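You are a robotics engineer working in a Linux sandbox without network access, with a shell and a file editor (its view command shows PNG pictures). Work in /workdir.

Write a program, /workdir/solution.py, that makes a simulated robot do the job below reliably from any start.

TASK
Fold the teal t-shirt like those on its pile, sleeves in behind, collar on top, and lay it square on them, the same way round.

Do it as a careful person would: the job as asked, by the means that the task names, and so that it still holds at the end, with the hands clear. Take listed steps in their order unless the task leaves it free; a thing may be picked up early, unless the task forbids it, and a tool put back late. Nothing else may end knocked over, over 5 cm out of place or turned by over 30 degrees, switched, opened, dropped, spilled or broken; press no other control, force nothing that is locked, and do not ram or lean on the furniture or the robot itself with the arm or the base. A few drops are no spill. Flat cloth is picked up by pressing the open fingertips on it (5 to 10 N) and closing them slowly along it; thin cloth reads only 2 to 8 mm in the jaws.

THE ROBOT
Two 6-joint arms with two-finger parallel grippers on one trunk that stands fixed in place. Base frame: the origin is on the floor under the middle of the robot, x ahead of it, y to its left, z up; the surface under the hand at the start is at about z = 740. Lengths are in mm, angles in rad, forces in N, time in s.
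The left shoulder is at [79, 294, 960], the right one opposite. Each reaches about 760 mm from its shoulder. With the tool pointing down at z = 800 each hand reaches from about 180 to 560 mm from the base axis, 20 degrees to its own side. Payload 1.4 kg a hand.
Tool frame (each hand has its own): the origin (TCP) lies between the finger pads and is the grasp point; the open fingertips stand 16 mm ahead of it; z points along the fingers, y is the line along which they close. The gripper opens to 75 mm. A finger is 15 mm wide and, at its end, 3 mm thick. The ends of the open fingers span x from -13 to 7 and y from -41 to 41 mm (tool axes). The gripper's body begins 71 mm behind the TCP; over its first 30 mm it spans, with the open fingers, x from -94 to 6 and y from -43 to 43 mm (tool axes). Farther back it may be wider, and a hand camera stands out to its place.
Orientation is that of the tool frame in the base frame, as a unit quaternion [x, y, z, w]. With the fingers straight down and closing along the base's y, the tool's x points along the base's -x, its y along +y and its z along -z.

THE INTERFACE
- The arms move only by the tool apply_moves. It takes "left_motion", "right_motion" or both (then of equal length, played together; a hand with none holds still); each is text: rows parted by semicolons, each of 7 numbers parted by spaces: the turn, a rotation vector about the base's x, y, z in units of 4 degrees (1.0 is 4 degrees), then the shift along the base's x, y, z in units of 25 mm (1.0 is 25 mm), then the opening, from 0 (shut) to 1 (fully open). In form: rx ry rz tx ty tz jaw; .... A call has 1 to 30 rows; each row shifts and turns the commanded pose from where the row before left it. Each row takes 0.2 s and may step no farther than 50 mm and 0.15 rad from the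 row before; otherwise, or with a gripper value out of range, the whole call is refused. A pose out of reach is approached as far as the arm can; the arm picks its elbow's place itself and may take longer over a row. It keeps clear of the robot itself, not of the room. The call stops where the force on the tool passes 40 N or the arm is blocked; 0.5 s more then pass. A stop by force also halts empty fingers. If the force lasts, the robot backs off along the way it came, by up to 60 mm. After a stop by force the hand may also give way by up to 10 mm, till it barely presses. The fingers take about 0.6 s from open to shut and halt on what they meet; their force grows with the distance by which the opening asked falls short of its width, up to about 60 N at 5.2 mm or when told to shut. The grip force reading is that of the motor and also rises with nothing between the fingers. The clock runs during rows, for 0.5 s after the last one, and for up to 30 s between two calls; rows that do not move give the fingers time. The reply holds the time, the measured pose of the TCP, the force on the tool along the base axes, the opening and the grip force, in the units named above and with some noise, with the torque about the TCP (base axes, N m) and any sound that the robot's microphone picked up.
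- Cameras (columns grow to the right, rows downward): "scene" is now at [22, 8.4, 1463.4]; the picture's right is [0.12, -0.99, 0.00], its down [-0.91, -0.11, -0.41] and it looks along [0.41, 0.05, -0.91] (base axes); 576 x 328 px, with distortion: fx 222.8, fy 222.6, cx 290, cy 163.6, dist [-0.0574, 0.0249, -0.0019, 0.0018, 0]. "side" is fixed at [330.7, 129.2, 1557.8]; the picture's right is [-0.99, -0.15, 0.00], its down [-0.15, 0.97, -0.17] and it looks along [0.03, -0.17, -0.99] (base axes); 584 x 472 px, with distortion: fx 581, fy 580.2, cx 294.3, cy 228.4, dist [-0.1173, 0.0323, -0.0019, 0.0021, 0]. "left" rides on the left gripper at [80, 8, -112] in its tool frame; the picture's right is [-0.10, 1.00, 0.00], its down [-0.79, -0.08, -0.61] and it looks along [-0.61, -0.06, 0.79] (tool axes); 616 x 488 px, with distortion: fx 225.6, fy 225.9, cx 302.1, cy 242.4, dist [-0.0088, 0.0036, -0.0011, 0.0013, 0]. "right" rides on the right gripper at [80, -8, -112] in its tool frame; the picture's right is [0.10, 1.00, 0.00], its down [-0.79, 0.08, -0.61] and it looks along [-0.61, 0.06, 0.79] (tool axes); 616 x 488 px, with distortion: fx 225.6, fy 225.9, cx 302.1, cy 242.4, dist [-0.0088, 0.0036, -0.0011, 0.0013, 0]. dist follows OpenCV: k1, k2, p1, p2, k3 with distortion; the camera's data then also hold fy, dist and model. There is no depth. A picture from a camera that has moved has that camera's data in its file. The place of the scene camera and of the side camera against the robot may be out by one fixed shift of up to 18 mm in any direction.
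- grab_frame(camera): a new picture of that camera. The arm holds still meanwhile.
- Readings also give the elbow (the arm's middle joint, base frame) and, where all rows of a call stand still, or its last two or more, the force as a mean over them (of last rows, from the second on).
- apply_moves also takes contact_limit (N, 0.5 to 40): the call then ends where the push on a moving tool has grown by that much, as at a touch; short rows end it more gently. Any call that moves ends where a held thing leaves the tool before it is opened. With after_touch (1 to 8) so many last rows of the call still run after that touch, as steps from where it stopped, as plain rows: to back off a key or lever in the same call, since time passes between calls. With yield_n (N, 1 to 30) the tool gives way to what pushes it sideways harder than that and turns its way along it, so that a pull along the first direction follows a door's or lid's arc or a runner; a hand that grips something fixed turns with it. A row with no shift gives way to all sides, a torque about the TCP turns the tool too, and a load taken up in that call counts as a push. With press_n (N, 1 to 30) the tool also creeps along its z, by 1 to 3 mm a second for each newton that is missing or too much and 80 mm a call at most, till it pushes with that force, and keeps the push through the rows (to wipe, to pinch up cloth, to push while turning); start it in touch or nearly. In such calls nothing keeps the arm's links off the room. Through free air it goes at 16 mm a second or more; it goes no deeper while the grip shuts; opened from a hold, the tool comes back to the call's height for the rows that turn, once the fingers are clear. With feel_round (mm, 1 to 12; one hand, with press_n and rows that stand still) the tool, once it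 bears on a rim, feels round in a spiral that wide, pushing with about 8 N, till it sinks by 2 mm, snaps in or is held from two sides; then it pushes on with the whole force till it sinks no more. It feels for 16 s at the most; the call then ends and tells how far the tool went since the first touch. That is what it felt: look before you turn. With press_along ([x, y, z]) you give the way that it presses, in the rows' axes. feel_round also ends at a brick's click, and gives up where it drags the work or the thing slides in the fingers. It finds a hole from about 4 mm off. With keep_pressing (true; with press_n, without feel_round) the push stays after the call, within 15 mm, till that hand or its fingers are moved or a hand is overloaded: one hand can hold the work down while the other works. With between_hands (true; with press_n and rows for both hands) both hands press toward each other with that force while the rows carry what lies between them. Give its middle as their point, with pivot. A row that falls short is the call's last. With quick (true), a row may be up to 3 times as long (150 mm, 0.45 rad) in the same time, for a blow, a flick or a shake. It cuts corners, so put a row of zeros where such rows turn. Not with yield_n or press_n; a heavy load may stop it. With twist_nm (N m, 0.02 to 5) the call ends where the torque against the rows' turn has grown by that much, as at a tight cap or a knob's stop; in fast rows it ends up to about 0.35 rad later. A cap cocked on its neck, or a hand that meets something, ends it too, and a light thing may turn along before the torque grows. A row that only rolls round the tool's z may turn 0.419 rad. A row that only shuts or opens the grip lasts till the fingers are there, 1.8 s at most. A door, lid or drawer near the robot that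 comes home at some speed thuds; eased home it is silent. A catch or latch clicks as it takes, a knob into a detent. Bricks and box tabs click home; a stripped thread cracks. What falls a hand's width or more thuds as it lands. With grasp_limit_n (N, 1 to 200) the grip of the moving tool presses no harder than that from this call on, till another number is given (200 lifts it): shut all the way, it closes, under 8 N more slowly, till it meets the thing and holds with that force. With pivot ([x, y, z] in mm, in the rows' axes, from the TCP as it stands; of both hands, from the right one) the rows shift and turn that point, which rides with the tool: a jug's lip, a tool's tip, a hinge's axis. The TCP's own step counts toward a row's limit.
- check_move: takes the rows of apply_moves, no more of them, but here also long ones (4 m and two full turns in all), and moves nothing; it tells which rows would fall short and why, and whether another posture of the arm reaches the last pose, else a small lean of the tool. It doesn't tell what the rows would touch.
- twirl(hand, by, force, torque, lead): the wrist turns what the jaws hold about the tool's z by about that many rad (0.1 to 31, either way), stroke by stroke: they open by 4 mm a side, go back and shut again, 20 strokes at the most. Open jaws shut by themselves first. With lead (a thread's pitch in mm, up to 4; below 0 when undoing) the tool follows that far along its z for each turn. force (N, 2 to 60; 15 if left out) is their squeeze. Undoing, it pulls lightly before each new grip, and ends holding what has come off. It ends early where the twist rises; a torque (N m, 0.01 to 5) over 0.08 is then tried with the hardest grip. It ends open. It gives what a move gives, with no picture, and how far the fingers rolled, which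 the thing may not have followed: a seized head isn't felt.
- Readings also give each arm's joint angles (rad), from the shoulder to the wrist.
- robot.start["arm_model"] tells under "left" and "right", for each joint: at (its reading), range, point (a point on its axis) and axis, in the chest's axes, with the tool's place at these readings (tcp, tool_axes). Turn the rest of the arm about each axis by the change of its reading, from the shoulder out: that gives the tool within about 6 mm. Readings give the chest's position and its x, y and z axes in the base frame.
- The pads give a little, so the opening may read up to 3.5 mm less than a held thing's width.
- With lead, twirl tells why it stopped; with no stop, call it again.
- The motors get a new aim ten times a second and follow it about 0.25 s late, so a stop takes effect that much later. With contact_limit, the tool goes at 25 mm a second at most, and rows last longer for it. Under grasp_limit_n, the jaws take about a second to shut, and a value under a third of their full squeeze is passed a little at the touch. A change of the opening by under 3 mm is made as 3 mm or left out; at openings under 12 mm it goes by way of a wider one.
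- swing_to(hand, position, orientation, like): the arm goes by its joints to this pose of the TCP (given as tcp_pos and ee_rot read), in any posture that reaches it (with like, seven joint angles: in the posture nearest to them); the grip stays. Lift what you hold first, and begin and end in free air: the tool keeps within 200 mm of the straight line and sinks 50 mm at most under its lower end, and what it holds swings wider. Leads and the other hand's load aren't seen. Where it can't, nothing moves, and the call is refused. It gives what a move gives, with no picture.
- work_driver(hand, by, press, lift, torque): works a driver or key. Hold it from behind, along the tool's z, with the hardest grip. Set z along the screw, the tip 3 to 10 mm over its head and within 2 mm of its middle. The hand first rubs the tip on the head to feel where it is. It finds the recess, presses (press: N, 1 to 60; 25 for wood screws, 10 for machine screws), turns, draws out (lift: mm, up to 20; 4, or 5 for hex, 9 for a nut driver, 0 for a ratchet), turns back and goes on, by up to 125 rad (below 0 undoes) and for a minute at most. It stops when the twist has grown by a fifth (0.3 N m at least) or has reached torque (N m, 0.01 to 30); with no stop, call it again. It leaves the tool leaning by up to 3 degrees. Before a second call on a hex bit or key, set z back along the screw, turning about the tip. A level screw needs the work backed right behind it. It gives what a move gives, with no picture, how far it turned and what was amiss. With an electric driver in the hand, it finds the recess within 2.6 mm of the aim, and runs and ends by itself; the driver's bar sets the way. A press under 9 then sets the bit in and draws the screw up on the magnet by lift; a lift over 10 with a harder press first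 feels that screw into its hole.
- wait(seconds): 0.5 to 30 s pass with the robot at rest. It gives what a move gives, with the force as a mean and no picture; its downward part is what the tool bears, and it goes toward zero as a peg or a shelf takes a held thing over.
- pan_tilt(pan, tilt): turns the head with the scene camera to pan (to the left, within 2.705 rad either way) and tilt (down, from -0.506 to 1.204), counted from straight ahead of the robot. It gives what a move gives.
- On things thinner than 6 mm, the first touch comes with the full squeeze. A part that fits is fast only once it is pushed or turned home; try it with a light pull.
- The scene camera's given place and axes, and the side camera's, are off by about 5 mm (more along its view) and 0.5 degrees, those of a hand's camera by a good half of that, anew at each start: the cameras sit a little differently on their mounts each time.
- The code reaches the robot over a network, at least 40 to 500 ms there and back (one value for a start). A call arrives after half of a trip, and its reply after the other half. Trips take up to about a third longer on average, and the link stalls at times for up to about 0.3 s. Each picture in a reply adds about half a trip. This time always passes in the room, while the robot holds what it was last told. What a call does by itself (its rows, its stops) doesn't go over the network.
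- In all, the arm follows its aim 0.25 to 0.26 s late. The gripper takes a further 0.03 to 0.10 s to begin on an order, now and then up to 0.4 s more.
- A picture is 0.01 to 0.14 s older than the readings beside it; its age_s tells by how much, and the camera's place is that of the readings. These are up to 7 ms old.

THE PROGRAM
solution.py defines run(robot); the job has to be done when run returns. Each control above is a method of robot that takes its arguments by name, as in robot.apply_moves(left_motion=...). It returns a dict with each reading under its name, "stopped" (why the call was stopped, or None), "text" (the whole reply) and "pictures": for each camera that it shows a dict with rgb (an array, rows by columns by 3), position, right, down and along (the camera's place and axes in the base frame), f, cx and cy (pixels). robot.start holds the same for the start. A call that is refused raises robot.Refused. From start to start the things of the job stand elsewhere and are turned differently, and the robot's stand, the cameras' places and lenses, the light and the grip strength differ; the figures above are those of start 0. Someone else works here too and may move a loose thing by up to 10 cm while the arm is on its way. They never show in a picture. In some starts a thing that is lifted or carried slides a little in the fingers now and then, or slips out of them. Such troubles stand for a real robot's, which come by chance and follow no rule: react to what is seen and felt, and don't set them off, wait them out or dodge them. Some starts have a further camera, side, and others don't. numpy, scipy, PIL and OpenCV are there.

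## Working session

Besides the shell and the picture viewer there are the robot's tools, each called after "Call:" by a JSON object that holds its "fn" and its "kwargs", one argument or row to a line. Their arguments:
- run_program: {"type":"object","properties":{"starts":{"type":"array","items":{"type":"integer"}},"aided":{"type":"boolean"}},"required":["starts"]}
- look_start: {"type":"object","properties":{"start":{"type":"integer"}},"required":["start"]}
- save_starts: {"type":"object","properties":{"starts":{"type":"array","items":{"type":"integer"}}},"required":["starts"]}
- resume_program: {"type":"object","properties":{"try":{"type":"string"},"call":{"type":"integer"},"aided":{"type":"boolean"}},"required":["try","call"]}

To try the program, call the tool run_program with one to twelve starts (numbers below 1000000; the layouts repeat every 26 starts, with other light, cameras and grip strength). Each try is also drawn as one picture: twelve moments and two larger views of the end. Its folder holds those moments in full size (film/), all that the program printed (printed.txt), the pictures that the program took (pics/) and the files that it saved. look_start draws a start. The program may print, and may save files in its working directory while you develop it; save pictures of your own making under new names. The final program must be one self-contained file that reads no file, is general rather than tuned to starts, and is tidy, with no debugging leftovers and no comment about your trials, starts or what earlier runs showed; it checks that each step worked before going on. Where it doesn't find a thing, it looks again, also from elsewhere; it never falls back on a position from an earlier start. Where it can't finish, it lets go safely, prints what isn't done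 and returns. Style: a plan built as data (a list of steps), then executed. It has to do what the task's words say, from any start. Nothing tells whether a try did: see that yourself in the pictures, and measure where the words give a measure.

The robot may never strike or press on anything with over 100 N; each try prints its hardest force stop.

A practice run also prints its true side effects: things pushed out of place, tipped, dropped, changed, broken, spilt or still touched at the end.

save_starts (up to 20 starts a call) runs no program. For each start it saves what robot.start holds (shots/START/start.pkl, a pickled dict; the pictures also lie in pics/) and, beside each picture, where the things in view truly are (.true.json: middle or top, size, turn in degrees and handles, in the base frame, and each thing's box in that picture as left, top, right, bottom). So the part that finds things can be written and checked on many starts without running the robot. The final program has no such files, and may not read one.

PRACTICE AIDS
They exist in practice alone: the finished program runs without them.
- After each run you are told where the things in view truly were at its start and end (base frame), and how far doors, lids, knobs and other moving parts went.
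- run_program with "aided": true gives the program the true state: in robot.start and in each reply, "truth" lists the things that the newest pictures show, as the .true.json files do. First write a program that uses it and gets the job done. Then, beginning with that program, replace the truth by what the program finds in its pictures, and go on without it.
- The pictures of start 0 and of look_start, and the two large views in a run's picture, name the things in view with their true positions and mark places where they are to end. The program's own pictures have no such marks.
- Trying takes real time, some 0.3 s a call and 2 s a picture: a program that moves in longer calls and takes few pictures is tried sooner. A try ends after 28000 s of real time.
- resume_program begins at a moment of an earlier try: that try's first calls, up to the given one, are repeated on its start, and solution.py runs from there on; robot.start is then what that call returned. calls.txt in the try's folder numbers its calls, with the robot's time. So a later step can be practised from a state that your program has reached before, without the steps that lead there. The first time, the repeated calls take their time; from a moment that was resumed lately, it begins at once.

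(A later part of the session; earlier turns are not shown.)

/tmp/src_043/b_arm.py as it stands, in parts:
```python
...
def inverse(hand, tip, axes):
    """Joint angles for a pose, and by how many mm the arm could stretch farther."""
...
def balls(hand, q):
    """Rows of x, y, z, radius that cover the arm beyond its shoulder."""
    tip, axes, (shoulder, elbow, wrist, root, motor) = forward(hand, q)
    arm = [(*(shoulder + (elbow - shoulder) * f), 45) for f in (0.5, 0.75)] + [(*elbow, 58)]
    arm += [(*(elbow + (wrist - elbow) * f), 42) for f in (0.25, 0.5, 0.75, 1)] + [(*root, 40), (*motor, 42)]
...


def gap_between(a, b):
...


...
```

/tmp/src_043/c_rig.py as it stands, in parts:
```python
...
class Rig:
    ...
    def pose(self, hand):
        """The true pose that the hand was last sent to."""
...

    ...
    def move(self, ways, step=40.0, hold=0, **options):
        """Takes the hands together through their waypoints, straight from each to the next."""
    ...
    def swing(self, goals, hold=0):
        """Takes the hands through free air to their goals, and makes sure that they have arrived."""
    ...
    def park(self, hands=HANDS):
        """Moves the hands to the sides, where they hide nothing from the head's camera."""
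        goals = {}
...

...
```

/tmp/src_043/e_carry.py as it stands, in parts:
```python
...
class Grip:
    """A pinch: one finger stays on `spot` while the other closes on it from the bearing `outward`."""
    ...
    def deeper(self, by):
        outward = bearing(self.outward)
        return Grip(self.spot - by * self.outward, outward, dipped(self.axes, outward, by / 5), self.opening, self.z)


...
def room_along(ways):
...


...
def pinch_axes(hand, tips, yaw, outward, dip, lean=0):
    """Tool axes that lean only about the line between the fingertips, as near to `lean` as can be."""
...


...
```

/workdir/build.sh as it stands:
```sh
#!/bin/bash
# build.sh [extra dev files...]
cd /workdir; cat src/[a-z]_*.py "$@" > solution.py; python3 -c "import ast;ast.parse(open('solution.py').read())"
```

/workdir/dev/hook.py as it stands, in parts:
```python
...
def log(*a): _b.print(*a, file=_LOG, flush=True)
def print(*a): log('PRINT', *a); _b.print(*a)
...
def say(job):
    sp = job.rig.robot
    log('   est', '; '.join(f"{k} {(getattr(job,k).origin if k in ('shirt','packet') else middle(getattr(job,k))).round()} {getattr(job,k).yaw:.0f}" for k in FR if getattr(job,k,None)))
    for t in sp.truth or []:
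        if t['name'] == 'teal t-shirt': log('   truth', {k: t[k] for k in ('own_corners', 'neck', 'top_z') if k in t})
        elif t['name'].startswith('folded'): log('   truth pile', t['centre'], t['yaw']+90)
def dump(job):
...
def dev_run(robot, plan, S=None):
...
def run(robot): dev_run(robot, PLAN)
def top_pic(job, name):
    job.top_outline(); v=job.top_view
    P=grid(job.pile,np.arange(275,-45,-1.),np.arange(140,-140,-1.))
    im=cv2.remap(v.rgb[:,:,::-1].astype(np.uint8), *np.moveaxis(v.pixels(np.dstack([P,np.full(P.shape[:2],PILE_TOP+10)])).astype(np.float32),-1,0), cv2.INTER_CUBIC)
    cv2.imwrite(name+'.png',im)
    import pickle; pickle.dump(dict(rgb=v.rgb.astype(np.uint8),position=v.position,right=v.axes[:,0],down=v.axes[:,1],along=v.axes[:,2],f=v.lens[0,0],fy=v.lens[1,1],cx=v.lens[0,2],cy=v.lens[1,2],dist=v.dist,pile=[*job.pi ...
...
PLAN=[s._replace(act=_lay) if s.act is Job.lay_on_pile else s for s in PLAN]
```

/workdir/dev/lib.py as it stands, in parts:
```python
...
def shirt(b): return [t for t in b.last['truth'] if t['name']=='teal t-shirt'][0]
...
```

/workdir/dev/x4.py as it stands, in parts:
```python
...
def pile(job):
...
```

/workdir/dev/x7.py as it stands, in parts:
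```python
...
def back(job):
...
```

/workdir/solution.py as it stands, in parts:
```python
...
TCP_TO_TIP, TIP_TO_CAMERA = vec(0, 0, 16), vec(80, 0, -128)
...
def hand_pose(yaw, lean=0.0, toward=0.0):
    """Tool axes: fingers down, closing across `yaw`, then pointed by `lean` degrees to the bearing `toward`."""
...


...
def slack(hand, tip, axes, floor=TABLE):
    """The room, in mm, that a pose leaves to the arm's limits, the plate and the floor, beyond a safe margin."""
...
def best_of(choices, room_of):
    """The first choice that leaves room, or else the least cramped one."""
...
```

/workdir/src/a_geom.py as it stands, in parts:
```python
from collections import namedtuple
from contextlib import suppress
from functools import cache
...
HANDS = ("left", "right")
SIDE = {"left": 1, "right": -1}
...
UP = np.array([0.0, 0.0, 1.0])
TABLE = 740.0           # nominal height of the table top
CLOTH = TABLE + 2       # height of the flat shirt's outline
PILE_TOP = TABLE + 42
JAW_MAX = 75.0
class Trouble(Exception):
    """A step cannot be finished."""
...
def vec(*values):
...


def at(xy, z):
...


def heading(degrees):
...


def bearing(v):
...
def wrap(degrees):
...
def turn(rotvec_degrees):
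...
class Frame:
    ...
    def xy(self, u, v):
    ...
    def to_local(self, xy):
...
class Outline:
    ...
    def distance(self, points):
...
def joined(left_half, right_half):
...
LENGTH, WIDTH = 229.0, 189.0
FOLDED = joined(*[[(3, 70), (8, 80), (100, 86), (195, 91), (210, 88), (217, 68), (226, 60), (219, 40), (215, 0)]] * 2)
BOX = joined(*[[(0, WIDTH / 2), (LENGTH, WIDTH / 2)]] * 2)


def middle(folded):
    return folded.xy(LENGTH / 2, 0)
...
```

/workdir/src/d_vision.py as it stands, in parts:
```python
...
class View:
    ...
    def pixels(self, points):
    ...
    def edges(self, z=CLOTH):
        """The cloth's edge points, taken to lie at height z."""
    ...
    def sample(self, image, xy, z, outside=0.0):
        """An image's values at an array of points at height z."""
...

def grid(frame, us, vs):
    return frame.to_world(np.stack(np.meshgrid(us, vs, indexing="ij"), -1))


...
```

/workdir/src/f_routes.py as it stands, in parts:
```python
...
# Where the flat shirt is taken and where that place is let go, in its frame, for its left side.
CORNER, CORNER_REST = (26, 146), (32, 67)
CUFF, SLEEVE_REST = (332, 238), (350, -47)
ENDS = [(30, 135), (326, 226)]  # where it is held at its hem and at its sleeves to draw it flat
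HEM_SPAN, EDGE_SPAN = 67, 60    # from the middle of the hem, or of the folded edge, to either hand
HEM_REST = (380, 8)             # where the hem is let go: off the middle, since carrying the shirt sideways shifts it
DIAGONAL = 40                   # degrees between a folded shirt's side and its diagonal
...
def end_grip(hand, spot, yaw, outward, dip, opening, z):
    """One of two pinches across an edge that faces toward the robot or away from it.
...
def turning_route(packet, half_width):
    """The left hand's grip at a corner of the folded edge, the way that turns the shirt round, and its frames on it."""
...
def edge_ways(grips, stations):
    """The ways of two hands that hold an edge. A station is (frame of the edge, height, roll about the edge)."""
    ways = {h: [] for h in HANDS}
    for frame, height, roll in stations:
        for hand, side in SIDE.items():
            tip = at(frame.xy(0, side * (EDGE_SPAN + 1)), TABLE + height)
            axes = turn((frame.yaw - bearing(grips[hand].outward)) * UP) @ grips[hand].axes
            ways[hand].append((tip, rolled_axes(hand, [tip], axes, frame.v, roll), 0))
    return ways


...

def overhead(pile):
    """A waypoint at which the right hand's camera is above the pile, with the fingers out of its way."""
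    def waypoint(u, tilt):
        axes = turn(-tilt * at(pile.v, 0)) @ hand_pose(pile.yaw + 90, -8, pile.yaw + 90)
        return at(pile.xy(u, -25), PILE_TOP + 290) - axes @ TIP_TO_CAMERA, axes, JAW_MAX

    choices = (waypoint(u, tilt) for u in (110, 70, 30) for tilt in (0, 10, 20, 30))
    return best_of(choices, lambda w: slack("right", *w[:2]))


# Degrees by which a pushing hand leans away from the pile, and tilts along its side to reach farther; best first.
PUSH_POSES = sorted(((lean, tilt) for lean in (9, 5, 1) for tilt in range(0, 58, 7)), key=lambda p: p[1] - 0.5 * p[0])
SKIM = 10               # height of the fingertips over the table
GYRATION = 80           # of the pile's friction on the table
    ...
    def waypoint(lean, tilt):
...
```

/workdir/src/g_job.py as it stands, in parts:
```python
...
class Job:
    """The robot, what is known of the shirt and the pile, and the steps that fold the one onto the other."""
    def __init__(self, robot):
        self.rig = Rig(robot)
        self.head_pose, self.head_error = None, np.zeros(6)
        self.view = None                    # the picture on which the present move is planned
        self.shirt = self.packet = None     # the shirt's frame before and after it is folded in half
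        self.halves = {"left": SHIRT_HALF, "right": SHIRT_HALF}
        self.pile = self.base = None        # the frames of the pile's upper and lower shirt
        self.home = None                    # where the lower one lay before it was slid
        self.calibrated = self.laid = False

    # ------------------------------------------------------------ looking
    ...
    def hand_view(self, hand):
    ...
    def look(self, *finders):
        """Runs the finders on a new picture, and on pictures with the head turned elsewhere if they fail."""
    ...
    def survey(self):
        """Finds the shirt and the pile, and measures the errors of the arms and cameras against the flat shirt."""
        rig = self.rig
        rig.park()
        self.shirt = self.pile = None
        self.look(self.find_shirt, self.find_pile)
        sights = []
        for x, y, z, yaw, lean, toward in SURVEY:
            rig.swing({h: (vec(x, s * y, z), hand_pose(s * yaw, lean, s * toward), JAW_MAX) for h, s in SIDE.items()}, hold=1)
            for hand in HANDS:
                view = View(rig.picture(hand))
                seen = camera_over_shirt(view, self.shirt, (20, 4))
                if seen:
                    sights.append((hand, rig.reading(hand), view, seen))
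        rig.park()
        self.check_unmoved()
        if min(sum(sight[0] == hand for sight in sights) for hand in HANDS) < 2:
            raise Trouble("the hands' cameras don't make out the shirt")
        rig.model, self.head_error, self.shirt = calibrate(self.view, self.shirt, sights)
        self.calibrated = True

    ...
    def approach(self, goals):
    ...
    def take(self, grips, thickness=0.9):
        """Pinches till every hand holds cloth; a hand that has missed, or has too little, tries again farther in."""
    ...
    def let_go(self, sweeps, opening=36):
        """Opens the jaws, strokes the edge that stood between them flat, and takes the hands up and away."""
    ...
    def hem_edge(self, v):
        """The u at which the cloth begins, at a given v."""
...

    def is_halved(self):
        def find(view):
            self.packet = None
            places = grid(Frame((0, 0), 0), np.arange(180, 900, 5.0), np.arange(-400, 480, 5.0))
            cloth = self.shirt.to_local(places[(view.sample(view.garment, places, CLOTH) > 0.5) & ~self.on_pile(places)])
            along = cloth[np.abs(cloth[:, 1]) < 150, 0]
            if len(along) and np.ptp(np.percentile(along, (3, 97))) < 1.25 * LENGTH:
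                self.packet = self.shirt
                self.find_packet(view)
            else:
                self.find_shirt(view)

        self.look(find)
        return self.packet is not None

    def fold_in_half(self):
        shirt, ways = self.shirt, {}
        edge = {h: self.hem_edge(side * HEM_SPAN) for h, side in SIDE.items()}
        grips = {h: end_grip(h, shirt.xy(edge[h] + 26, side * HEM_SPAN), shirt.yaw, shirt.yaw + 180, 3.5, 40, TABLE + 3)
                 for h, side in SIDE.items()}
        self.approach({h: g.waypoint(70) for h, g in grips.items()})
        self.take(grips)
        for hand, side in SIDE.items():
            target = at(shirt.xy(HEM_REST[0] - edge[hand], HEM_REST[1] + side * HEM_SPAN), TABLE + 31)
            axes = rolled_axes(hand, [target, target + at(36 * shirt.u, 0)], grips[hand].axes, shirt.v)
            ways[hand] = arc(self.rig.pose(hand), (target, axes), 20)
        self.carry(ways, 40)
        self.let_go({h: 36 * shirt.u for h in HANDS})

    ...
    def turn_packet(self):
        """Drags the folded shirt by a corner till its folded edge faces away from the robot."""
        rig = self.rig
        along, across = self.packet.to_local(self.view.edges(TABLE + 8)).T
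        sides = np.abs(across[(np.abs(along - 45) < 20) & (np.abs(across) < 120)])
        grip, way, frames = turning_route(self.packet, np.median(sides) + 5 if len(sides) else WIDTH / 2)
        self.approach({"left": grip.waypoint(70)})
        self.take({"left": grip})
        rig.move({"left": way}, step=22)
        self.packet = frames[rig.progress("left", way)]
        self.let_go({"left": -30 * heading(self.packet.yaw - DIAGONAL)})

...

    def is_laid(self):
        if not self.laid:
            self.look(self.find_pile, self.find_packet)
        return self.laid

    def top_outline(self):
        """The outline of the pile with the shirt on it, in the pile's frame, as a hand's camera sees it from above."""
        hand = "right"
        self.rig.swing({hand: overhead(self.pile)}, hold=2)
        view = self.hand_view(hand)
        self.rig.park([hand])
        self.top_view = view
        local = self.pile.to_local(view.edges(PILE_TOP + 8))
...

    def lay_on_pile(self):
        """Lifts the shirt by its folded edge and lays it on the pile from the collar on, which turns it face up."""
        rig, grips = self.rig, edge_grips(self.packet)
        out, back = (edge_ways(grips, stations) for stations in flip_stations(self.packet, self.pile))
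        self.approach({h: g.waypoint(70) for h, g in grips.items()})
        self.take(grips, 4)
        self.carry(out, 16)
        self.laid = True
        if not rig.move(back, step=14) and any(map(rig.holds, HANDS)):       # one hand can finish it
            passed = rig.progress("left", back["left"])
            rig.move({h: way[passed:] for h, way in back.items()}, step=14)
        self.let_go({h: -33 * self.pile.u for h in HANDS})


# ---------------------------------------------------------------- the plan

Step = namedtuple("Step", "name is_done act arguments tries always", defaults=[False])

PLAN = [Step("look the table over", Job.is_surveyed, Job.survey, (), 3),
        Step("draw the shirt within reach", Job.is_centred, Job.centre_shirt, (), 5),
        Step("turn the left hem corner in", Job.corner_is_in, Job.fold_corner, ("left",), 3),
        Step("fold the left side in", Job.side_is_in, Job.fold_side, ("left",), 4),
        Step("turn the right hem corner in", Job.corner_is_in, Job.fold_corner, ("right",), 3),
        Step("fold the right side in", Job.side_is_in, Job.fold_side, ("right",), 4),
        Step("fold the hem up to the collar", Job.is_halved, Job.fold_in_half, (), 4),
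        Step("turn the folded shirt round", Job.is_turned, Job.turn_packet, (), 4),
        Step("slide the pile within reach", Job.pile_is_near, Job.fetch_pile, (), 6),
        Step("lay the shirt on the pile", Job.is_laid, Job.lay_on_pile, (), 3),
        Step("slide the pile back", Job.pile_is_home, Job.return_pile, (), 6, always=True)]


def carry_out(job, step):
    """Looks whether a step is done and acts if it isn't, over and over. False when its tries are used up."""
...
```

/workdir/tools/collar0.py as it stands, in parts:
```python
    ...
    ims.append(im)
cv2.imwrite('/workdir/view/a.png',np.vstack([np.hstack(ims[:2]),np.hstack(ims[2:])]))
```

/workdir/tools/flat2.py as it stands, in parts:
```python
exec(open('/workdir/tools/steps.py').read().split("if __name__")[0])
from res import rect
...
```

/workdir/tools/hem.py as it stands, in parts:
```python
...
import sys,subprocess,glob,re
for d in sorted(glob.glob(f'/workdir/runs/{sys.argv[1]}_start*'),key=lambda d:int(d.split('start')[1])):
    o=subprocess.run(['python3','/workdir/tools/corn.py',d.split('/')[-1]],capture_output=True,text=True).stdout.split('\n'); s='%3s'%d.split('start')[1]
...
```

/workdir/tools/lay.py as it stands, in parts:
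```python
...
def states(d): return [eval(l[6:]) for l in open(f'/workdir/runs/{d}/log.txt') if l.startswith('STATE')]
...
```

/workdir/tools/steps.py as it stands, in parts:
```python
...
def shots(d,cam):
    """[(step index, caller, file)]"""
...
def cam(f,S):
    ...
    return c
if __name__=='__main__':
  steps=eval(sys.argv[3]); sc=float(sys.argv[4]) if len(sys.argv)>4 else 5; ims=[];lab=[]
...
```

```bash
cd /workdir && cp -r src /tmp/src_047 && python3 - <<'E'
import re
def sub(f,a,b,n=1):
    s=open(f).read(); assert s.count(a)>=1,(f,a); open(f,'w').write(s.replace(a,b) if n==0 else s.replace(a,b,n))
sub('src/a_geom.py','''BOX = joined(*[[(0, WIDTH / 2), (LENGTH, WIDTH / 2)]] * 2)
''','''BOX = joined(*[[(0, WIDTH / 2), (LENGTH, WIDTH / 2)]] * 2)
NECK = vec(217, 0)
COLLAR_SEAM = np.array([(0.0105 * v**2 + 9.4e-7 * v**4 - 52, v) for v in range(-54, 55, 3)])      # on the front, from the neck
''')
sub('src/d_vision.py','''def grid(frame, us, vs):''','''def find_neck(view, frame, z):
    """The u and v of the neck of a shirt that lies face up, from the dark seam of its collar."""
    us, vs, centre = np.arange(100, 300.0), np.arange(-150, 151.0), (62, 70)
    places = grid(frame, us, vs)
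    shade = view.sample(np.log(view.rgb[..., 1] + 5), places, z)
    lines = np.clip(cv2.GaussianBlur(shade, (0, 0), 5) - cv2.GaussianBlur(shade, (0, 0), 1.5), -0.05, 0.05)
    lines *= cv2.erode((view.sample(view.teal, places, z) > 0.3).astype(np.uint8), np.ones((9, 9)))
    seam = cv2.polylines(np.zeros((71, 141), np.float32), [np.int32(np.round(COLLAR_SEAM + centre)[:, ::-1])], False, 1, 2)
    _, score, _, (j, i) = cv2.minMaxLoc(cv2.matchTemplate(lines, seam / seam.sum(), cv2.TM_CCORR))
    if score < 0.02:
        raise Trouble("no collar shows on top of the pile")
    return vec(us[i + centre[0]], vs[j + centre[1]])


def grid(frame, us, vs):''')
sub('src/f_routes.py','''def overhead(pile):''','''def squaring_pull(pile, error):
    """The grip and the shift that draw the top shirt square, given how far its neck lies from its place."""
    if error[0] - 6 > abs(error[1]):
        spot, outward, shift = vec(28, 0), 180, vec(-error[0], 0)
    else:
        side = -np.sign(error[1])
        spot, outward, shift = vec(175 + error[0], side * 60), side * 90, vec(0, -0.8 * error[1])
    start, outward = pile.xy(*(spot - shift)), pile.yaw + outward
    axes = pinch_axes("right", [at(start, PILE_TOP), at(pile.xy(*spot), PILE_TOP + 70)], wrap(2 * outward + 270) / 2 - 45, outward, 1)
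    return Grip(start, outward, axes, 42, PILE_TOP + 3), pile.xy(*spot) - start


def overhead(pile):''')
s=open('src/g_job.py').read()
a=s.index('    def is_laid(self):'); b=s.index('    def lay_on_pile(self):')
s=s[:a]+'''    def is_laid(self):
        if not self.laid:
            self.look(self.find_pile, self.find_packet)
            return False
        self.look()
        places = grid(self.pile, np.arange(-200, 500, 5.0), np.arange(-400, 600, 5.0))
        cloth = self.pile.to_local(places[self.view.sample(self.view.garment, places, TABLE + 25) > 0.5])
        if np.sum(BOX.distance(cloth) > 90) > 150:
            raise Trouble("the shirt has not stayed on the pile")
        return True

'''+s[b:]
s=s.replace('''        self.let_go({h: -33 * self.pile.u for h in HANDS})
''','''        self.let_go({h: -33 * self.pile.u for h in HANDS})

    def is_square(self):
        """Looks from above whether the collar lies over those of the pile."""
        self.rig.swing({"right": overhead(self.pile)}, hold=2)
        view = self.hand_view("right")
        self.rig.park(["right"])
        self.neck = find_neck(view, self.pile, PILE_TOP + 8)
        du, dv = self.neck - NECK
        return du < 24 and abs(dv) < 18

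    def pull_square(self):
        rig = self.rig
        grip, shift = squaring_pull(self.pile, self.neck - NECK)
        self.look()
        self.approach({"right": grip.waypoint(70)})
        self.take({"right": grip})
        tip = rig.pose("right")[0] + 8 * UP
        rig.move({"right": [(tip, grip.axes, 0), (tip + at(shift, 0), grip.axes, 0)]}, step=8)
        self.let_go({"right": 30 * grip.outward}, 30)
''')
s=s.replace('''        self.calibrated = self.laid = False
''','''        self.neck = None                    # where the shirt's neck lies on the pile, in the pile's frame
        self.calibrated = self.laid = False
''')
s=s.replace('''        Step("slide the pile back"''','''        Step("pull it square on the pile", Job.is_square, Job.pull_square, (), 3),
        Step("slide the pile back"''')
open('src/g_job.py','w').write(s)
E
python3 - <<'E'
import glob
exec(''.join(open(f).read() for f in sorted(glob.glob('/workdir/src/[a-z]_*.py'))))
for o in (90,-90,180,190,170,100,-100): print(o, wrap(2*o+270)/2-45)
for span in (67,60,55,50):
  for x in (270,284,300):
    for y in (0,60):
        g={h:end_grip(h,vec(x,y+s*span),0,180,3.5,40,TABLE+3) for h,s in SIDE.items()}
        print(span,x,y,[round(gap_between(*[balls(h,inverse(h,*g[h].waypoint(z)[:2])[0]) for h in HANDS])) for z in (0,70)],[round(np.degrees(np.arccos(-g[h].axes[2,2]))) for h in HANDS],round(room_along({h:[g[h].waypoint(0)] for h in HANDS})),end=' | ')
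  print()
E
```

```text
90 0.0
-90 0.0
180 -90.0
190 -80.0
170 -100.0
100 10.0
-100 -10.0
67 270 0 [56, 56] [25, 25] 4 | 67 270 60 [59, 59] [25, 25] 4 | 67 284 0 [59, 59] [25, 25] 18 | 67 284 60 [61, 61] [25, 25] 18 | 67 300 0 [61, 61] [25, 25] 34 | 67 300 60 [64, 64] [25, 25] 34 | 
60 270 0 [41, 41] [25, 25] 4 | 60 270 60 [44, 44] [25, 25] 4 | 60 284 0 [44, 44] [25, 25] 18 | 60 284 60 [46, 46] [25, 25] 18 | 60 300 0 [46, 46] [25, 25] 34 | 60 300 60 [49, 49] [25, 25] 34 | 
55 270 0 [31, 31] [25, 25] 4 | 55 270 60 [33, 33] [25, 25] 4 | 55 284 0 [33, 33] [25, 25] 18 | 55 284 60 [35, 35] [25, 25] 18 | 55 300 0 [35, 35] [25, 25] 34 | 55 300 60 [38, 38] [25, 25] 34 | 
50 270 0 [20, 20] [25, 25] 4 | 50 270 60 [23, 23] [25, 25] 4 | 50 284 0 [22, 22] [25, 25] 18 | 50 284 60 [25, 25] [25, 25] 18 | 50 300 0 [24, 24] [25, 25] 34 | 50 300 60 [27, 27] [25, 25] 34 | 
```

```bash
cd /workdir && cat > tools/hemw.py <<'E'
exec(open('/workdir/tools/steps.py').read().split("if __name__")[0])
import glob
G={}; exec(''.join(open(f).read() for f in sorted(glob.glob('/workdir/src/[a-z]_*.py'))),G)
for d in sorted(glob.glob(f'/workdir/runs/{sys.argv[1]}_start*')):
    d=d.split('/')[-1]; S=states(d)[5]; f=[f for i,w,f in shots(d,'scene') if i==5 and w.startswith('side<')][0]
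    v=G['View'](cam(f,S)); F=G['Frame'](S['shirt'][:2],S['shirt'][2]); a,c=F.to_local(v.edges(744)).T; o=''
    for u in (25,45,70,215):
        o+=' |'+''.join('%5.0f'%(np.median(x) if len(x) else 0) for x in (c[(abs(a-u)<12)&(abs(c*s-85)<40)] for s in (1,-1)))
    print(d[9:].ljust(4),o,' hem',[int(np.percentile(a[(abs(c-w)<10)&(a>-40)&(a<90)],40)) for w in (60,0,-60)])
E
python3 tools/hemw.py 047; python3 tools/hemw.py 045
```

```text
111   |   74  -66 |   74  -69 |   74  -72 |   82  -85  hem [2, 0, 16]
39    |   71  -74 |   72  -75 |   74  -75 |   84  -82  hem [1, 0, 0]
40    |   77  -84 |   78  -84 |   81  -84 |   91  -87  hem [0, 0, 2]
41    |   76  -82 |   77  -82 |   79  -82 |   88  -88  hem [0, 0, 0]
43    |   69  -70 |   71  -72 |   73  -74 |   81  -78  hem [4, 0, 4]
44    |   88  -88 |   89  -88 |   90  -88 |   91  -93  hem [3, 0, -1]
45    |   82  -84 |   83  -84 |   85  -83 |   88  -90  hem [1, 0, 0]
46    |   88  -89 |   91  -89 |   91  -89 |   83  -91  hem [1, -1, 0]
47    |   73  -72 |   74  -74 |   76  -76 |   84  -84  hem [9, 6, 8]
48    |   68  -73 |   69  -73 |   72  -73 |   83  -83  hem [13, 0, 4]
49    |   78  -81 |   79  -82 |   82  -83 |   89  -90  hem [1, 0, 1]
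54    |   83  -93 |   85  -93 |   89  -93 |   99  -95  hem [0, 0, 2]
11    |   86  -87 |   87  -87 |   88  -89 |   91  -90  hem [1, 0, 0]
12    |   86  -88 |   87  -88 |   88  -88 |   89  -89  hem [0, 0, 1]
14    |   81  -85 |   83  -85 |   85  -86 |   94  -90  hem [1, 0, 0]
15    |   80  -79 |   81  -80 |   84  -85 |   96 -101  hem [0, 0, 0]
16    |   86  -90 |   87  -91 |   89  -91 |   92  -92  hem [0, 0, 1]
17    |   88  -70 |   90  -74 |   91  -79 |   98 -103  hem [0, 3, -2]
19    |   95 -101 |   96 -100 |   97  -98 |   88  -86  hem [6, 0, -1]
21    |   78  -81 |   80  -82 |   81  -83 |   88  -86  hem [0, 0, 1]
22    |   90  -86 |   89  -87 |   89  -88 |   83  -88  hem [0, -1, 0]
23    |   84  -89 |   85  -88 |   86  -88 |   92  -90  hem [3, 0, 0]
24    |   82  -89 |   84  -87 |   86  -86 |   88  -89  hem [2, -1, 0]
25    |   79  -79 |   80  -80 |   80  -81 |   88  -88  hem [0, 0, 1]
```

```bash
cd /workdir && python3 - <<'E'
def sub(f,a,b,n=1):
    s=open(f).read(); assert s.count(a)>=1,(f,a); open(f,'w').write(s.replace(a,b) if n==0 else s.replace(a,b,n))
sub('src/f_routes.py','''    if error[0] - 6 > abs(error[1]):
        spot, outward, shift = vec(28, 0), 180, vec(-error[0], 0)
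    else:
        side = -np.sign(error[1])
        spot, outward, shift = vec(175 + error[0], side * 60), side * 90, vec(0, -0.8 * error[1])
    start, outward = pile.xy(*(spot - shift)), pile.yaw + outward
    axes = pinch_axes("right", [at(start, PILE_TOP), at(pile.xy(*spot), PILE_TOP + 70)], wrap(2 * outward + 270) / 2 - 45, outward, 1)
    return Grip(start, outward, axes, 42, PILE_TOP + 3), pile.xy(*spot) - start
''','''    if error[0] - 6 > abs(error[1]):        # back, by the folded edge
        start, end, yaw = pile.xy(28 + error[0], 0), pile.xy(28, 0), pile.yaw + 90
    else:                                   # sideways, by a shoulder
        u, v = 175 + error[0], -60 * np.sign(error[1])
        start, end, yaw = pile.xy(u, v + 0.8 * error[1]), pile.xy(u, v), pile.yaw
    outward = bearing(end - start)
    axes = pinch_axes("right", [at(start, PILE_TOP), at(end, PILE_TOP + 70)], yaw, outward, 1)
    return Grip(start, outward, axes, 42, PILE_TOP + 3), end - start
''')
sub('src/f_routes.py','(26, 146), (32, 67)','(26, 146), (30, 70)')
sub('src/f_routes.py','(332, 238), (350, -47)','(332, 238), (352, -46)')
sub('src/f_routes.py','''HEM_SPAN, EDGE_SPAN = 67, 60    # from the middle of the hem, or of the folded edge, to either hand
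HEM_REST = (380, 8)             # where the hem is let go: off the middle, since carrying the shirt sideways shifts it''','''EDGE_SPAN = 60                  # from the middle of an edge to either hand: so near they can be together
HEM_REST = (380, 8)             # where the hem is let go: off the middle, since carrying the shirt sideways shifts it''')
sub('src/e_carry.py','''        outward = bearing(self.outward)
        return Grip(self.spot - by * self.outward, outward,''','''        """The grip moved in from the cloth's edge, and a little the way that the fingers lean."""
        outward, inward = bearing(self.outward), self.axes[:2, 2] - self.outward
        return Grip(self.spot + by * inward, outward,''')
sub('src/g_job.py','''    def is_halved(self):''','''    def side_edge(self, frame, u, side, z):
        """The v at which the folded cloth ends on one side, at a given u."""
        along, across = frame.to_local(self.view.edges(z)).T
        near = across[(np.abs(along - u) < 18) & (np.abs(side * across - 85) < 38)]
        return np.median(near) if len(near) else side * 85.0

    def is_halved(self):''')
sub('src/g_job.py','''        edge = {h: self.hem_edge(side * HEM_SPAN) for h, side in SIDE.items()}
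        grips = {h: end_grip(h, shirt.xy(edge[h] + 26, side * HEM_SPAN), shirt.yaw, shirt.yaw + 180, 3.5, 40, TABLE + 3)
                 for h, side in SIDE.items()}
''','''        left, right = (self.side_edge(shirt, 42, side, CLOTH + 2) for side in (1, -1))
        span = np.clip((left - right) / 2 - 20, EDGE_SPAN - 2, 68)
        v = {h: (left + right) / 2 + side * span for h, side in SIDE.items()}
        u = {h: self.hem_edge(v[h]) for h in HANDS}
        grips = {h: end_grip(h, shirt.xy(u[h] + 26, v[h]), shirt.yaw, shirt.yaw + 180, 3.5, 40, TABLE + 3) for h in HANDS}
''')
sub('src/g_job.py','''        for hand, side in SIDE.items():
            target = at(shirt.xy(HEM_REST[0] - edge[hand], HEM_REST[1] + side * HEM_SPAN), TABLE + 31)''','''        for hand in HANDS:
            target = at(shirt.xy(HEM_REST[0] - u[hand], HEM_REST[1] + v[hand]), TABLE + 31)''')
sub('src/g_job.py','''        along, across = self.packet.to_local(self.view.edges(TABLE + 8)).T
        sides = np.abs(across[(np.abs(along - 45) < 20) & (np.abs(across) < 120)])
        grip, way, frames = turning_route(self.packet, np.median(sides) + 5 if len(sides) else WIDTH / 2)
''','''        grip, way, frames = turning_route(self.packet, self.side_edge(self.packet, 45, 1, TABLE + 8) + 5)
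''')
s=open('dev/hook.py').read()
a=s.index('def top_pic')
s=s[:a]+'''_NT=[0]
def top_pic(view, pile, name):
    v=view; P=grid(pile,np.arange(275,-45,-1.),np.arange(140,-140,-1.))
    im=cv2.remap(v.rgb[:,:,::-1].astype(np.uint8), *np.moveaxis(v.pixels(np.dstack([P,np.full(P.shape[:2],PILE_TOP+10)])).astype(np.float32),-1,0), cv2.INTER_CUBIC)
    cv2.imwrite(name+'.png',im); cv2.imwrite('toplast.png',im)
    import pickle; pickle.dump(dict(rgb=v.rgb.astype(np.uint8),position=v.position,right=v.axes[:,0],down=v.axes[:,1],along=v.axes[:,2],f=v.lens[0,0],fy=v.lens[1,1],cx=v.lens[0,2],cy=v.lens[1,2],dist=v.dist,pile=[*pile.origin,pile.yaw]),open(name+'.pkl','wb'))
def find_neck(view, pile, z, f=find_neck):
    _NT[0]+=1; top_pic(view, pile, 'top%d'%_NT[0]); r=f(view,pile,z); log('   NECK',r-NECK); return r
'''
s=s.replace("for k in ('own_corners', 'neck', 'top_z') if k in t}","for k in ('own_corners', 'neck', 'top_z', 'corners', 'centre', 'lies_open') if k in t}")
open('dev/hook.py','w').write(s)
E
grep -n "HEM_SPAN" -r src tools | head; for r in 047_start43 047_start54 047_start48 042_start7 042_start33 042_start85; do python3 - $r <<'E'
import sys,re
L=open(f'/workdir/runs/{sys.argv[1]}/log.txt').read().split('== lay')[1].split('== slide')[0].split('\n')
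S=eval([l for l in L if l.startswith('STATE')][0][6:]); print(sys.argv[1],S['n'],S['halves'],[l[:40] for l in L if re.match(r'\[\d+\]',l)][-4:])
E
done; sed -n '204,210p' runs/047_start43/calls.txt | cut -c1-100
```

```text
047_start43 206 {'left': 2, 'right': 2} ['[205] hand_view<top_outline right', '[206] swing<park  t=372 |r23 [ 141 -557 ', '[207] side<dev_run scene', '[209] side<dev_run side']
047_start54 180 {'left': 2, 'right': 2} ['[179] hand_view<top_outline right', '[180] swing<park  t=284 |r23 [ 144 -556 ', '[181] side<dev_run scene', '[183] side<dev_run side']
047_start48 177 {'left': 2, 'right': 2} ['[176] hand_view<top_outline right', '[177] swing<park  t=284 |r24 [ 142 -557 ', '[178] side<dev_run scene', '[180] side<dev_run side']
042_start7 165 {'left': False, 'right': False} ['[164] hand_view<top_outline right', '[165] swing<park  t=287 |r25 [ 141 -560 ', '[166] side<dev_run scene', '[168] side<dev_run side']
042_start33 174 {'left': False, 'right': False} ['[173] hand_view<top_outline right', '[174] swing<park  t=306 |r25 [ 145 -558 ', '[175] side<dev_run scene', '[177] side<dev_run side']
042_start85 191 {'left': False, 'right': False} ['[190] hand_view<top_outline right', '[191] swing<park  t=349 |r25 [ 142 -558 ', '[192] side<dev_run scene', '[194] side<dev_run side']
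204 366.3 s apply_moves
205 366.6 s grab_frame
206 372.1 s apply_moves
207 372.4 s grab_frame
208 373.8 s wait
209 374.1 s grab_frame
210 374.5 s grab_frame
```

```bash
cd /workdir && cat > dev/mkmulti.py <<'E'
# mkmulti.py out.py stepname first last RUN... : experiment file that resumes after the named step of any of these runs
import sys,re
out,name,first,last=sys.argv[1:5]; D={}
for r in sys.argv[5:]:
    L=open(f'/workdir/runs/{r}/log.txt').read().split('== '+name)[1].split('\n')
    S=eval([l for l in L if l.startswith('STATE')][0][6:]); S['halves']={h:2*int(f) if isinstance(f,bool) else f for h,f in S['halves'].items()}
    C={int(l.split()[0]):l.split() for l in open(f'/workdir/runs/{r}/calls.txt') if l[0].isdigit()}
    n=S['n']+2; S['n']=n; assert C[n][3]=='wait'; D[float(C[n][1])]=S; print(r,'resume at',n,C[n][1])
open(out,'w').write(f'STATES={D!r}\ndef run(robot):\n    t=robot.start["t"]; dev_run(robot,PLAN[{first}:{last}],STATES[min(STATES,key=lambda k:abs(k-t))])\n')
E
python3 dev/mkmulti.py dev/x17.py "lay the" 9 11 047_start43 047_start54 047_start48 042_start7 042_start33 042_start85 042_start88 043_start21 && ./build.sh dev/hook.py dev/x17.py
```

```text
047_start43 resume at 208 373.8
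047_start54 resume at 182 284.9
047_start48 resume at 179 285.6
042_start7 resume at 167 288.1
042_start33 resume at 176 307.8
042_start85 resume at 193 350.9
042_start88 resume at 174 319.4
043_start21 resume at 220 357.8
```

Call:
{"fn": "resume_program", "kwargs": {
  "try": "047_start43",
  "call": 208,
  "aided": true
}}

```text
start 43: the program ran to its end; ended at 423 s after 24 calls; force stops 1, the hardest at 40 N; side effects: tee pile was pushed out of place; picture: runs/048_start43/film.png
truly, at the start (base frame, mm): teal t-shirt middle [463.0, 31.0, 742.0], its own corners (two of the hem, then the upper outer ends) [[287.0, -193.0, 742.0], [194.0, 126.0, 742.0], [503.0, 305.0, 743.0], [643.0, -180.0, 743.0]], the middle of its top edge [658.0, 87.0, 742.0], 100% lying open; folded teal t-shirt middle [381.0, -488.0, 771.0], turned -105.0 degrees; folded teal t-shirt middle [390.0, -487.0, 750.0], turned -108.0 degrees
truly, at the end (base frame, mm): teal t-shirt middle [427.0, -174.0, 795.0], its own corners (two of the hem, then the upper outer ends) [[521.0, -179.0, 787.0], [512.0, -234.0, 787.0], [478.0, -120.0, 798.0], [462.0, -235.0, 800.0]], the middle of its top edge [536.0, -181.0, 785.0], 25% lying open
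```

Call:
{"fn": "resume_program", "kwargs": {
  "try": "047_start54",
  "call": 182,
  "aided": true
}}

```text
start 54: the program ran to its end; ended at 326 s after 24 calls; force stops 0; side effects: tee pile was pushed out of place; picture: runs/049_start54/film.png
truly, at the start (base frame, mm): teal t-shirt middle [517.0, -72.0, 742.0], its own corners (two of the hem, then the upper outer ends) [[370.0, -317.0, 742.0], [238.0, -12.0, 742.0], [522.0, 205.0, 743.0], [722.0, -259.0, 743.0]], the middle of its top edge [703.0, 8.0, 742.0], 100% lying open; folded teal t-shirt middle [441.0, -503.0, 771.0], turned -70.0 degrees; folded teal t-shirt middle [450.0, -494.0, 750.0], turned -72.0 degrees
truly, at the end (base frame, mm): teal t-shirt middle [394.0, -191.0, 793.0], its own corners (two of the hem, then the upper outer ends) [[487.0, -161.0, 787.0], [471.0, -244.0, 790.0], [401.0, -152.0, 795.0], [446.0, -236.0, 792.0]], the middle of its top edge [517.0, -198.0, 783.0], 30% lying open
```

```bash
cd /workdir; ls -d runs/04[89]* runs/05*
```

```text
runs/048_start43
runs/049_start54ls: cannot access 'runs/05*': No such file or directory
```

```bash
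cd /workdir && for r in 048_start43 049_start54; do grep -E "NECK|pinch<|PRINT|pull_square|STOP" runs/$r/log.txt | cut -c1-150; done; cat > tools/sq.py <<'E'
import sys,glob,cv2,numpy as np
ims=[]
for r in sys.argv[1:]:
    for f in sorted(glob.glob(f'/workdir/runs/{r}/top[0-9].png')):
        a=cv2.imread(f); cv2.rectangle(a,(46,46),(234,275),(0,0,255),1); cv2.putText(a,f.split('start')[1][:-4],(2,14),0,.5,(0,255,255)); ims.append(a)
n=min(len(ims),7); ims+=[0*ims[0]]*(-len(ims)%n); im=np.vstack([np.hstack(ims[i:i+n]) for i in range(0,len(ims),n)]); k=min(1,1500/im.shape[1])
cv2.imwrite('/workdir/view/a.png',cv2.resize(im,None,fx=k,fy=k,interpolation=cv2.INTER_AREA))
E
python3 tools/sq.py 048_start43 049_start54
```

```text
   NECK [ 10. -32.]
[219] pinch<take  t=394 |r1 [ 503 -104  813] e[-1  1 -5] F[0 1 0] w42.9 g0
[220] pinch<take  t=396 |r2 [ 502 -104  789] e[-2  0 -6] F[ 1  0 -0] w42.9 g0
[221] pinch<take  t=397 |r4 [ 501 -105  780] e[ -3  -0 -16] F[-1 -0  4] w42.9 g0
[222] pinch<take  t=399 |r8 [ 503 -119  779] e[ -2   5 -17] F[1 2 7] w5.1 g11
[223] pull_square<carry_out  t=402 |r6 [ 501 -101  783] e[-3 -2 -2] F[-3 -1  0] w5.1 g11
[224] let_go<pull_square  t=403 |r1 [502 -99 783] e[-2 -0 -2] F[ 1 -0  1] w30.2 g0
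[225] let_go<pull_square  t=405 |r8 [500 -69 866] e[-2  0 -4] F[ 2  1 -0] w30.2 g0
   NECK [ 13. -16.]
   NECK [ 6. 38.]
[193] pinch<take  t=301 |r1 [ 463 -241  813] e[ 1 -1 -4] F[0 0 1] w42.9 g0
[194] pinch<take  t=302 |r2 [ 462 -242  790] e[ 0 -1 -4] F[-2  0  2] w40.6 g0
[195] pinch<take  t=304 |r4 [ 461 -241  788] e[-1 -0 -6] F[2 1 7] w42.9 g0
[196] pinch<take  t=307 |r8 [ 462 -225  788] e[-1 -3 -6] F[-2 -1  7] w4.9 g17
[197] pull_square<carry_out  t=308 |r5 [ 462 -249  792] e[-0  3 -3] F[1 1 2] w4.6 g16
[198] let_go<pull_square  t=309 |r1 [ 461 -252  791] e[-1  0 -3] F[1 0 2] w29.6 g0
[199] let_go<pull_square  t=311 |r8 [ 463 -282  876] e[ 1 -0 -4] F[-1 -0 -1] w29.6 g0
   NECK [ 9. -8.]
```

View /workdir/view/a.png

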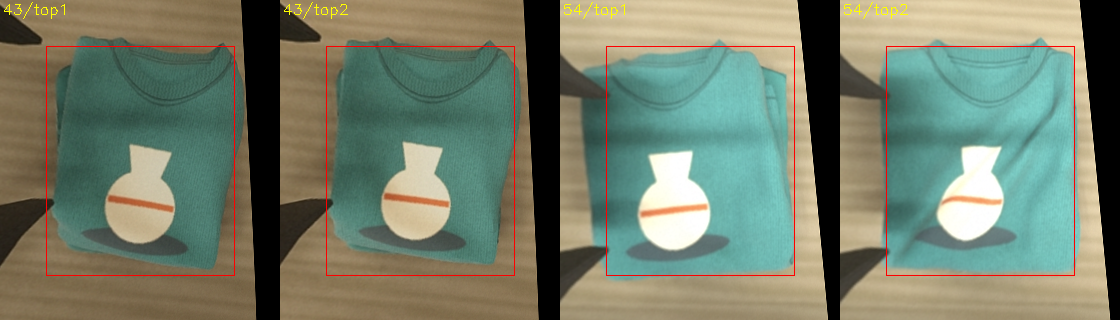

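```bash
cd /workdir && grep -h -B3 -A3 "STOP" runs/047_start43/log.txt runs/047_start44/log.txt runs/047_start40/log.txt | grep -v "truth\|STATE\| est " | cut -c1-330
```

```text
[61] pinch<take  t=93 |l4 [282 151 737] e[ -2  -1 -13] F[-0 -0  3] w36.1 g0
[62] pinch<take  t=95 |l4 [282 151 737] e[ -2  -1 -13] F[-0  0  7] w36.0 g0
[63] pinch<take  t=97 |l8 [279 139 737] e[ -5   2 -12] F[1 2 9] w1.7 g57
[64] carry<lay_over  t=100 |l14 [292  60 764] e[-3  5 10] F[-2  2 -0] w0.0 g44 A6 q[0.86, 0.87, 0.0, 1.44, 1.15, 1.83, 0.95] want[-0.89, 1.0, 1.28, 1.27, 0.32, -1.01] STOP stopped in row 12 (left hand): the held thing left the tool; the commanded pose is now the measured one
PRINT turn the left hem corner in: the cloth has slipped from the fingers
[65] let_go<withdraw  t=102 |l1 [292  60 764] e[ 0 -0  0] F[0 0 1] w36.0 g0
[66] let_go<withdraw  t=104 |l7 [292  61 847] e[ 0  1 -2] F[-1  0 -0] w36.0 g0
--
[79] pinch<take  t=119 |l4 [580 260 739] e[ -1  -0 -12] F[ 0  0 -0] w36.0 g0
[80] pinch<take  t=120 |l4 [580 260 732] e[ -0  -0 -19] F[-0  0  7] w36.0 g0
[81] pinch<take  t=123 |l8 [581 247 733] e[  1   3 -18] F[-1  1  8] w1.3 g57
[82] carry<lay_over  t=125 |l14 [594 101 821] e[-13 141  64] F[ 1 -1  0] w1.2 g57 A15 q[0.39, 0.95, 0.0, 1.01, 0.68, 1.74, 0.4] want[-0.65, 1.26, 0.79, 0.41, 0.43, -0.56] STOP stopped in row 9 (left hand): the force on the tool passed its limit at 40 N (the readings are from after the stop); the commanded pose is now the measure
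[83] carry<lay_over  t=128 |l8 [581 245 738] e[-0  1  1] F[-3  0  1] w1.2 g57
PRINT fold the left side in: the arm was stopped
[84] withdraw<carry_out  t=129 |l1 [581 245 739] e[-0  1  1] F[-2  0  0] w1.2 g57
--
[189] head_view<check_unmoved scene
[190] push_pile<return_pile  t=345 |r4 [422 -32 746] e[-2  0 -6] F[-2  0  3] w75.1 g0
[191] push_pile<return_pile  t=352 |r30 [ 459 -328  744] e[ 7 29 -7] F[ 3 10 12] w74.8 g0 A8 q[0.06, 0.76, 0.0, 1.72, 0.6, 1.58, -1.5] want[0.04, 0.75, 1.72, 0.64, -0.14, -1.53]
[192] push_pile<return_pile  t=353 |r13 [ 459 -347  745] e[  7 157  -7] F[ 1 -0  2] w75.1 g0 A8 q[0.02, 0.75, 0.0, 1.73, 0.6, 1.59, -1.54] want[-0.3, 0.81, 1.61, 0.65, -0.13, -1.83] STOP stopped in row 3 (right hand): the force on the tool passed its limit at 40 N (the readings are from after the stop); the commanded pose is now
[193] push_pile<return_pile  t=355 |r6 [ 449 -309  835] e[-2  1 -3] F[ 0  0 -0] w75.1 g0
[194] swing<park  t=360 |r23 [ 143 -556  948] e[-1  0 -2] F[ 0 -1  0] w40.0 g0
[195] head_view<look scene
--
[81] pinch<take  t=109 |r2 [ 277 -164  747] e[ 1 -1 -3] F[ 1 -0  0] w35.6 g0
[82] pinch<take  t=110 |r4 [ 277 -163  739] e[  1   0 -12] F[ 2 -1 12] w35.6 g0
[83] pinch<take  t=112 |r8 [ 273 -149  740] e[ -3  -2 -10] F[-0 -2  6] w1.4 g58
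[84] carry<lay_over  t=114 |r14 [ 277 -140  756] e[ -5 -72   1] F[ 1  0 -1] w0.0 g44 A25 q[0.56, 0.55, 0.0, 2.04, 0.68, 1.6, 0.58] want[0.85, 1.01, 1.33, 1.28, -0.25, 0.92] STOP stopped in row 3 (right hand): the held thing left the tool; the commanded pose is now the measured one
PRINT turn the right hem corner in: the cloth has slipped from the fingers
[85] let_go<withdraw  t=115 |r1 [ 277 -139  756] e[-0  0 -0] F[ 0  0 -0] w36.1 g0
[86] let_go<withdraw  t=117 |r7 [ 277 -139  840] e[ 0  0 -1] F[ 1 -0 -0] w36.1 g0
```

```bash
cd /workdir && python3 - <<'E'
def sub(f,a,b,n=1):
    s=open(f).read(); assert s.count(a)>=1,(f,a); open(f,'w').write(s.replace(a,b) if n==0 else s.replace(a,b,n))
s=open('src/f_routes.py').read(); a=s.index('def squaring_pull'); b=s.index('# Degrees by which a pushing')
s=s[:a]+'''def squaring_pull(pile, error):
    """The grip and the shift that draw the top shirt toward its place, given how far its neck lies from there."""
    du, dv = error
    if du - 6 > abs(dv):        # back, by the folded edge
        spot, outward, yaw, length = (28 + du, 0), 180, 90, du
    else:                       # sideways, by a shoulder
        spot, outward, yaw, length = (175 + du, 0.8 * dv - 60 * np.sign(dv)), -90 * np.sign(dv), 0, abs(dv)
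    spot, outward = pile.xy(*spot), pile.yaw + outward
    shift = min(0.7 * length, 22) * heading(outward)
    axes = pinch_axes("right", [at(spot, PILE_TOP), at(spot + shift, PILE_TOP + 70)], pile.yaw + yaw, outward, 1)
    return Grip(spot, outward, axes, 42, PILE_TOP + 3), shift


def overhead(pile, height):
    """A waypoint at which the right hand's camera is above the pile, with the fingers out of its way."""
    def waypoint(u, tilt):
        axes = turn(-tilt * at(pile.v, 0)) @ hand_pose(pile.yaw + 90, -8, pile.yaw + 90)
        return at(pile.xy(u, -25), PILE_TOP + height) - axes @ TIP_TO_CAMERA, axes, JAW_MAX

    choices = (waypoint(u, tilt) for u in (110, 70, 30) for tilt in (0, 10, 20, 30))
    return best_of(choices, lambda w: slack("right", *w[:2]))


'''+s[b:]
s=s.replace('SKIM = 10 ','SKIM = 12 ')
open('src/f_routes.py','w').write(s)
sub('src/d_vision.py','''from the dark seam of its collar."""''','''from the dark seam of its collar; None if unseen."""''')
sub('src/d_vision.py','''    if score < 0.02:
        raise Trouble("no collar shows on top of the pile")
    return vec(us[i + centre[0]], vs[j + centre[1]])''','''    return vec(us[i + centre[0]], vs[j + centre[1]]) if score > 0.02 else None''')
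sub('src/g_job.py','''        self.rig.swing({"right": overhead(self.pile)}, hold=2)
        view = self.hand_view("right")
        self.rig.park(["right"])
        self.neck = find_neck(view, self.pile, PILE_TOP + 8)
        du, dv = self.neck - NECK
        return du < 24 and abs(dv) < 18
''','''        for height in (290, 240):
            self.rig.swing({"right": overhead(self.pile, height)}, hold=2)
            self.neck = find_neck(self.hand_view("right"), self.pile, PILE_TOP + 8)
            self.rig.park(["right"])
            if self.neck is not None:
                du, dv = self.neck - NECK
                return du < 24 and abs(dv) < 18
        raise Trouble("no collar shows on top of the pile")
''')
sub('src/a_geom.py','''from collections import namedtuple
''','''"""Folds the flat t-shirt like those on its pile and lays it square on them.

The shirt lies face down. It is drawn within reach of both hands, its sides and sleeves are folded onto its back
and its hem up to the collar. The folded shirt is turned round, the pile is slid up beside it, and it is turned
over onto the pile, which then is slid back. PLAN, at the end of the file, lists these steps and their checks.

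Lengths are in mm and angles in degrees, but for joint angles, which are in rad.
"""
from collections import namedtuple
''')
sub('dev/hook.py',"log('   NECK',r-NECK)","log('   NECK',r if r is None else r-NECK)")
E
./build.sh; python3 - <<'E'
import re,ast
s=open('/workdir/solution.py').read(); t=ast.parse(s)
names=set()
for n in ast.walk(t):
    if isinstance(n,(ast.FunctionDef,ast.ClassDef)): names.add(n.name)
for n in t.body:
    if isinstance(n,ast.Assign):
        for x in ast.walk(n.targets[0]):
            if isinstance(x,ast.Name): names.add(x.id)
print([n for n in names if len(re.findall(r'\b'+n+r'\b',s))<2], max(map(len,s.split('\n'))), sum(len(l)>125 for l in s.split('\n')))
E
grep -n "gap_between\|OTHER" -r tools/dry.py dev/fake.py | head -3; cat tools/dry.py | head -40 | cut -c1-200
```

```text
['gap_between', 'run', 'OTHER'] 128 7
tools/dry.py:22:            rec.append((min(slack(h,*cur[h]) for h in rows),gap_between(*[balls(h,inverse(h,*cur[h])[0]) for h in HANDS])))
"""kinematic dry run with ideal vision: least slack and arm gap per step"""
exec(open('/workdir/tools/lay.py').read())
exec(open('/workdir/dev/fake.py').read().split("if __name__")[0])
import os
PILES={0:(560,-400,-35),13:(530,-531,3),18:(435,-585,12),20:(585,-436,-29)}
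def true_pile(n):
    if n in PILES: return around(vec(*PILES[n][:2]),PILES[n][2])
    T=[t for c in ('scene','side') if os.path.exists(f'/workdir/shots/{n}/pics/000_{c}.true.json') for t in json.load(open(f'/workdir/shots/{n}/pics/000_{c}.true.json'))['things'] if t['name'].startsw
    return around(vec(*T[0]['centre'][:2]),T[0]['yaw']+90)
def one(n):
    R=Fake(n); job=Job(R); rig=job.rig; rig.park(); job.shirt=layout(n); job.pile=job.base=true_pile(n)
    job.tracked=lambda *a:job.shirt; pass
    class V: edges=lambda s,z:np.array([job.packet.xy(45,85)])
    job.view=V()
    for k in ('head_view','hand_view','look','check_unmoved'): setattr(job,k,lambda *a:None)
    job.strip_middle=job.hem_edge=lambda *a:0; job.overhang=lambda h:np.array([[340,SIDE[h]*261.]])
    play=rig.play; rec=[]; note=[]
    def spy(rows,**o):
        cur=dict(rig.aim)
        for i in range(len(next(iter(rows.values())))):
            for h in rows: cur[h]=rows[h][i][:2]
            rec.append((min(slack(h,*cur[h]) for h in rows),gap_between(*[balls(h,inverse(h,*cur[h])[0]) for h in HANDS])))
        return play(rows,**o)
    rig.play=spy; o=f'{n:2d}'
    pp=job.push_pile
    def push(p):
        pp(p); p=p[0]; w=min(push_waypoint(p,f)[2] for f in (0,.5,1)); part=1 if w>45 else min(1,90/abs(p.length))
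        job.pile=job.base=e=pushed(p,part); note.append('(%d %d %d w%d)'%(*middle(e),e.yaw,w))
    job.push_pile=push
    for k,st in enumerate(PLAN[1:],1):
        rec.clear(); note.clear()
        try:
            if k in (1,8,10):
                for _ in range(8):
                    if st.is_done(job): break
                    st.act(job)
                    if k==1: job.shirt=job.work_place()
            else: st.act(job,*st.arguments)
        except Trouble as e: o+=" TR"
        if k==5: job.shirt=Frame(job.shirt.origin+(18,10),3)
```

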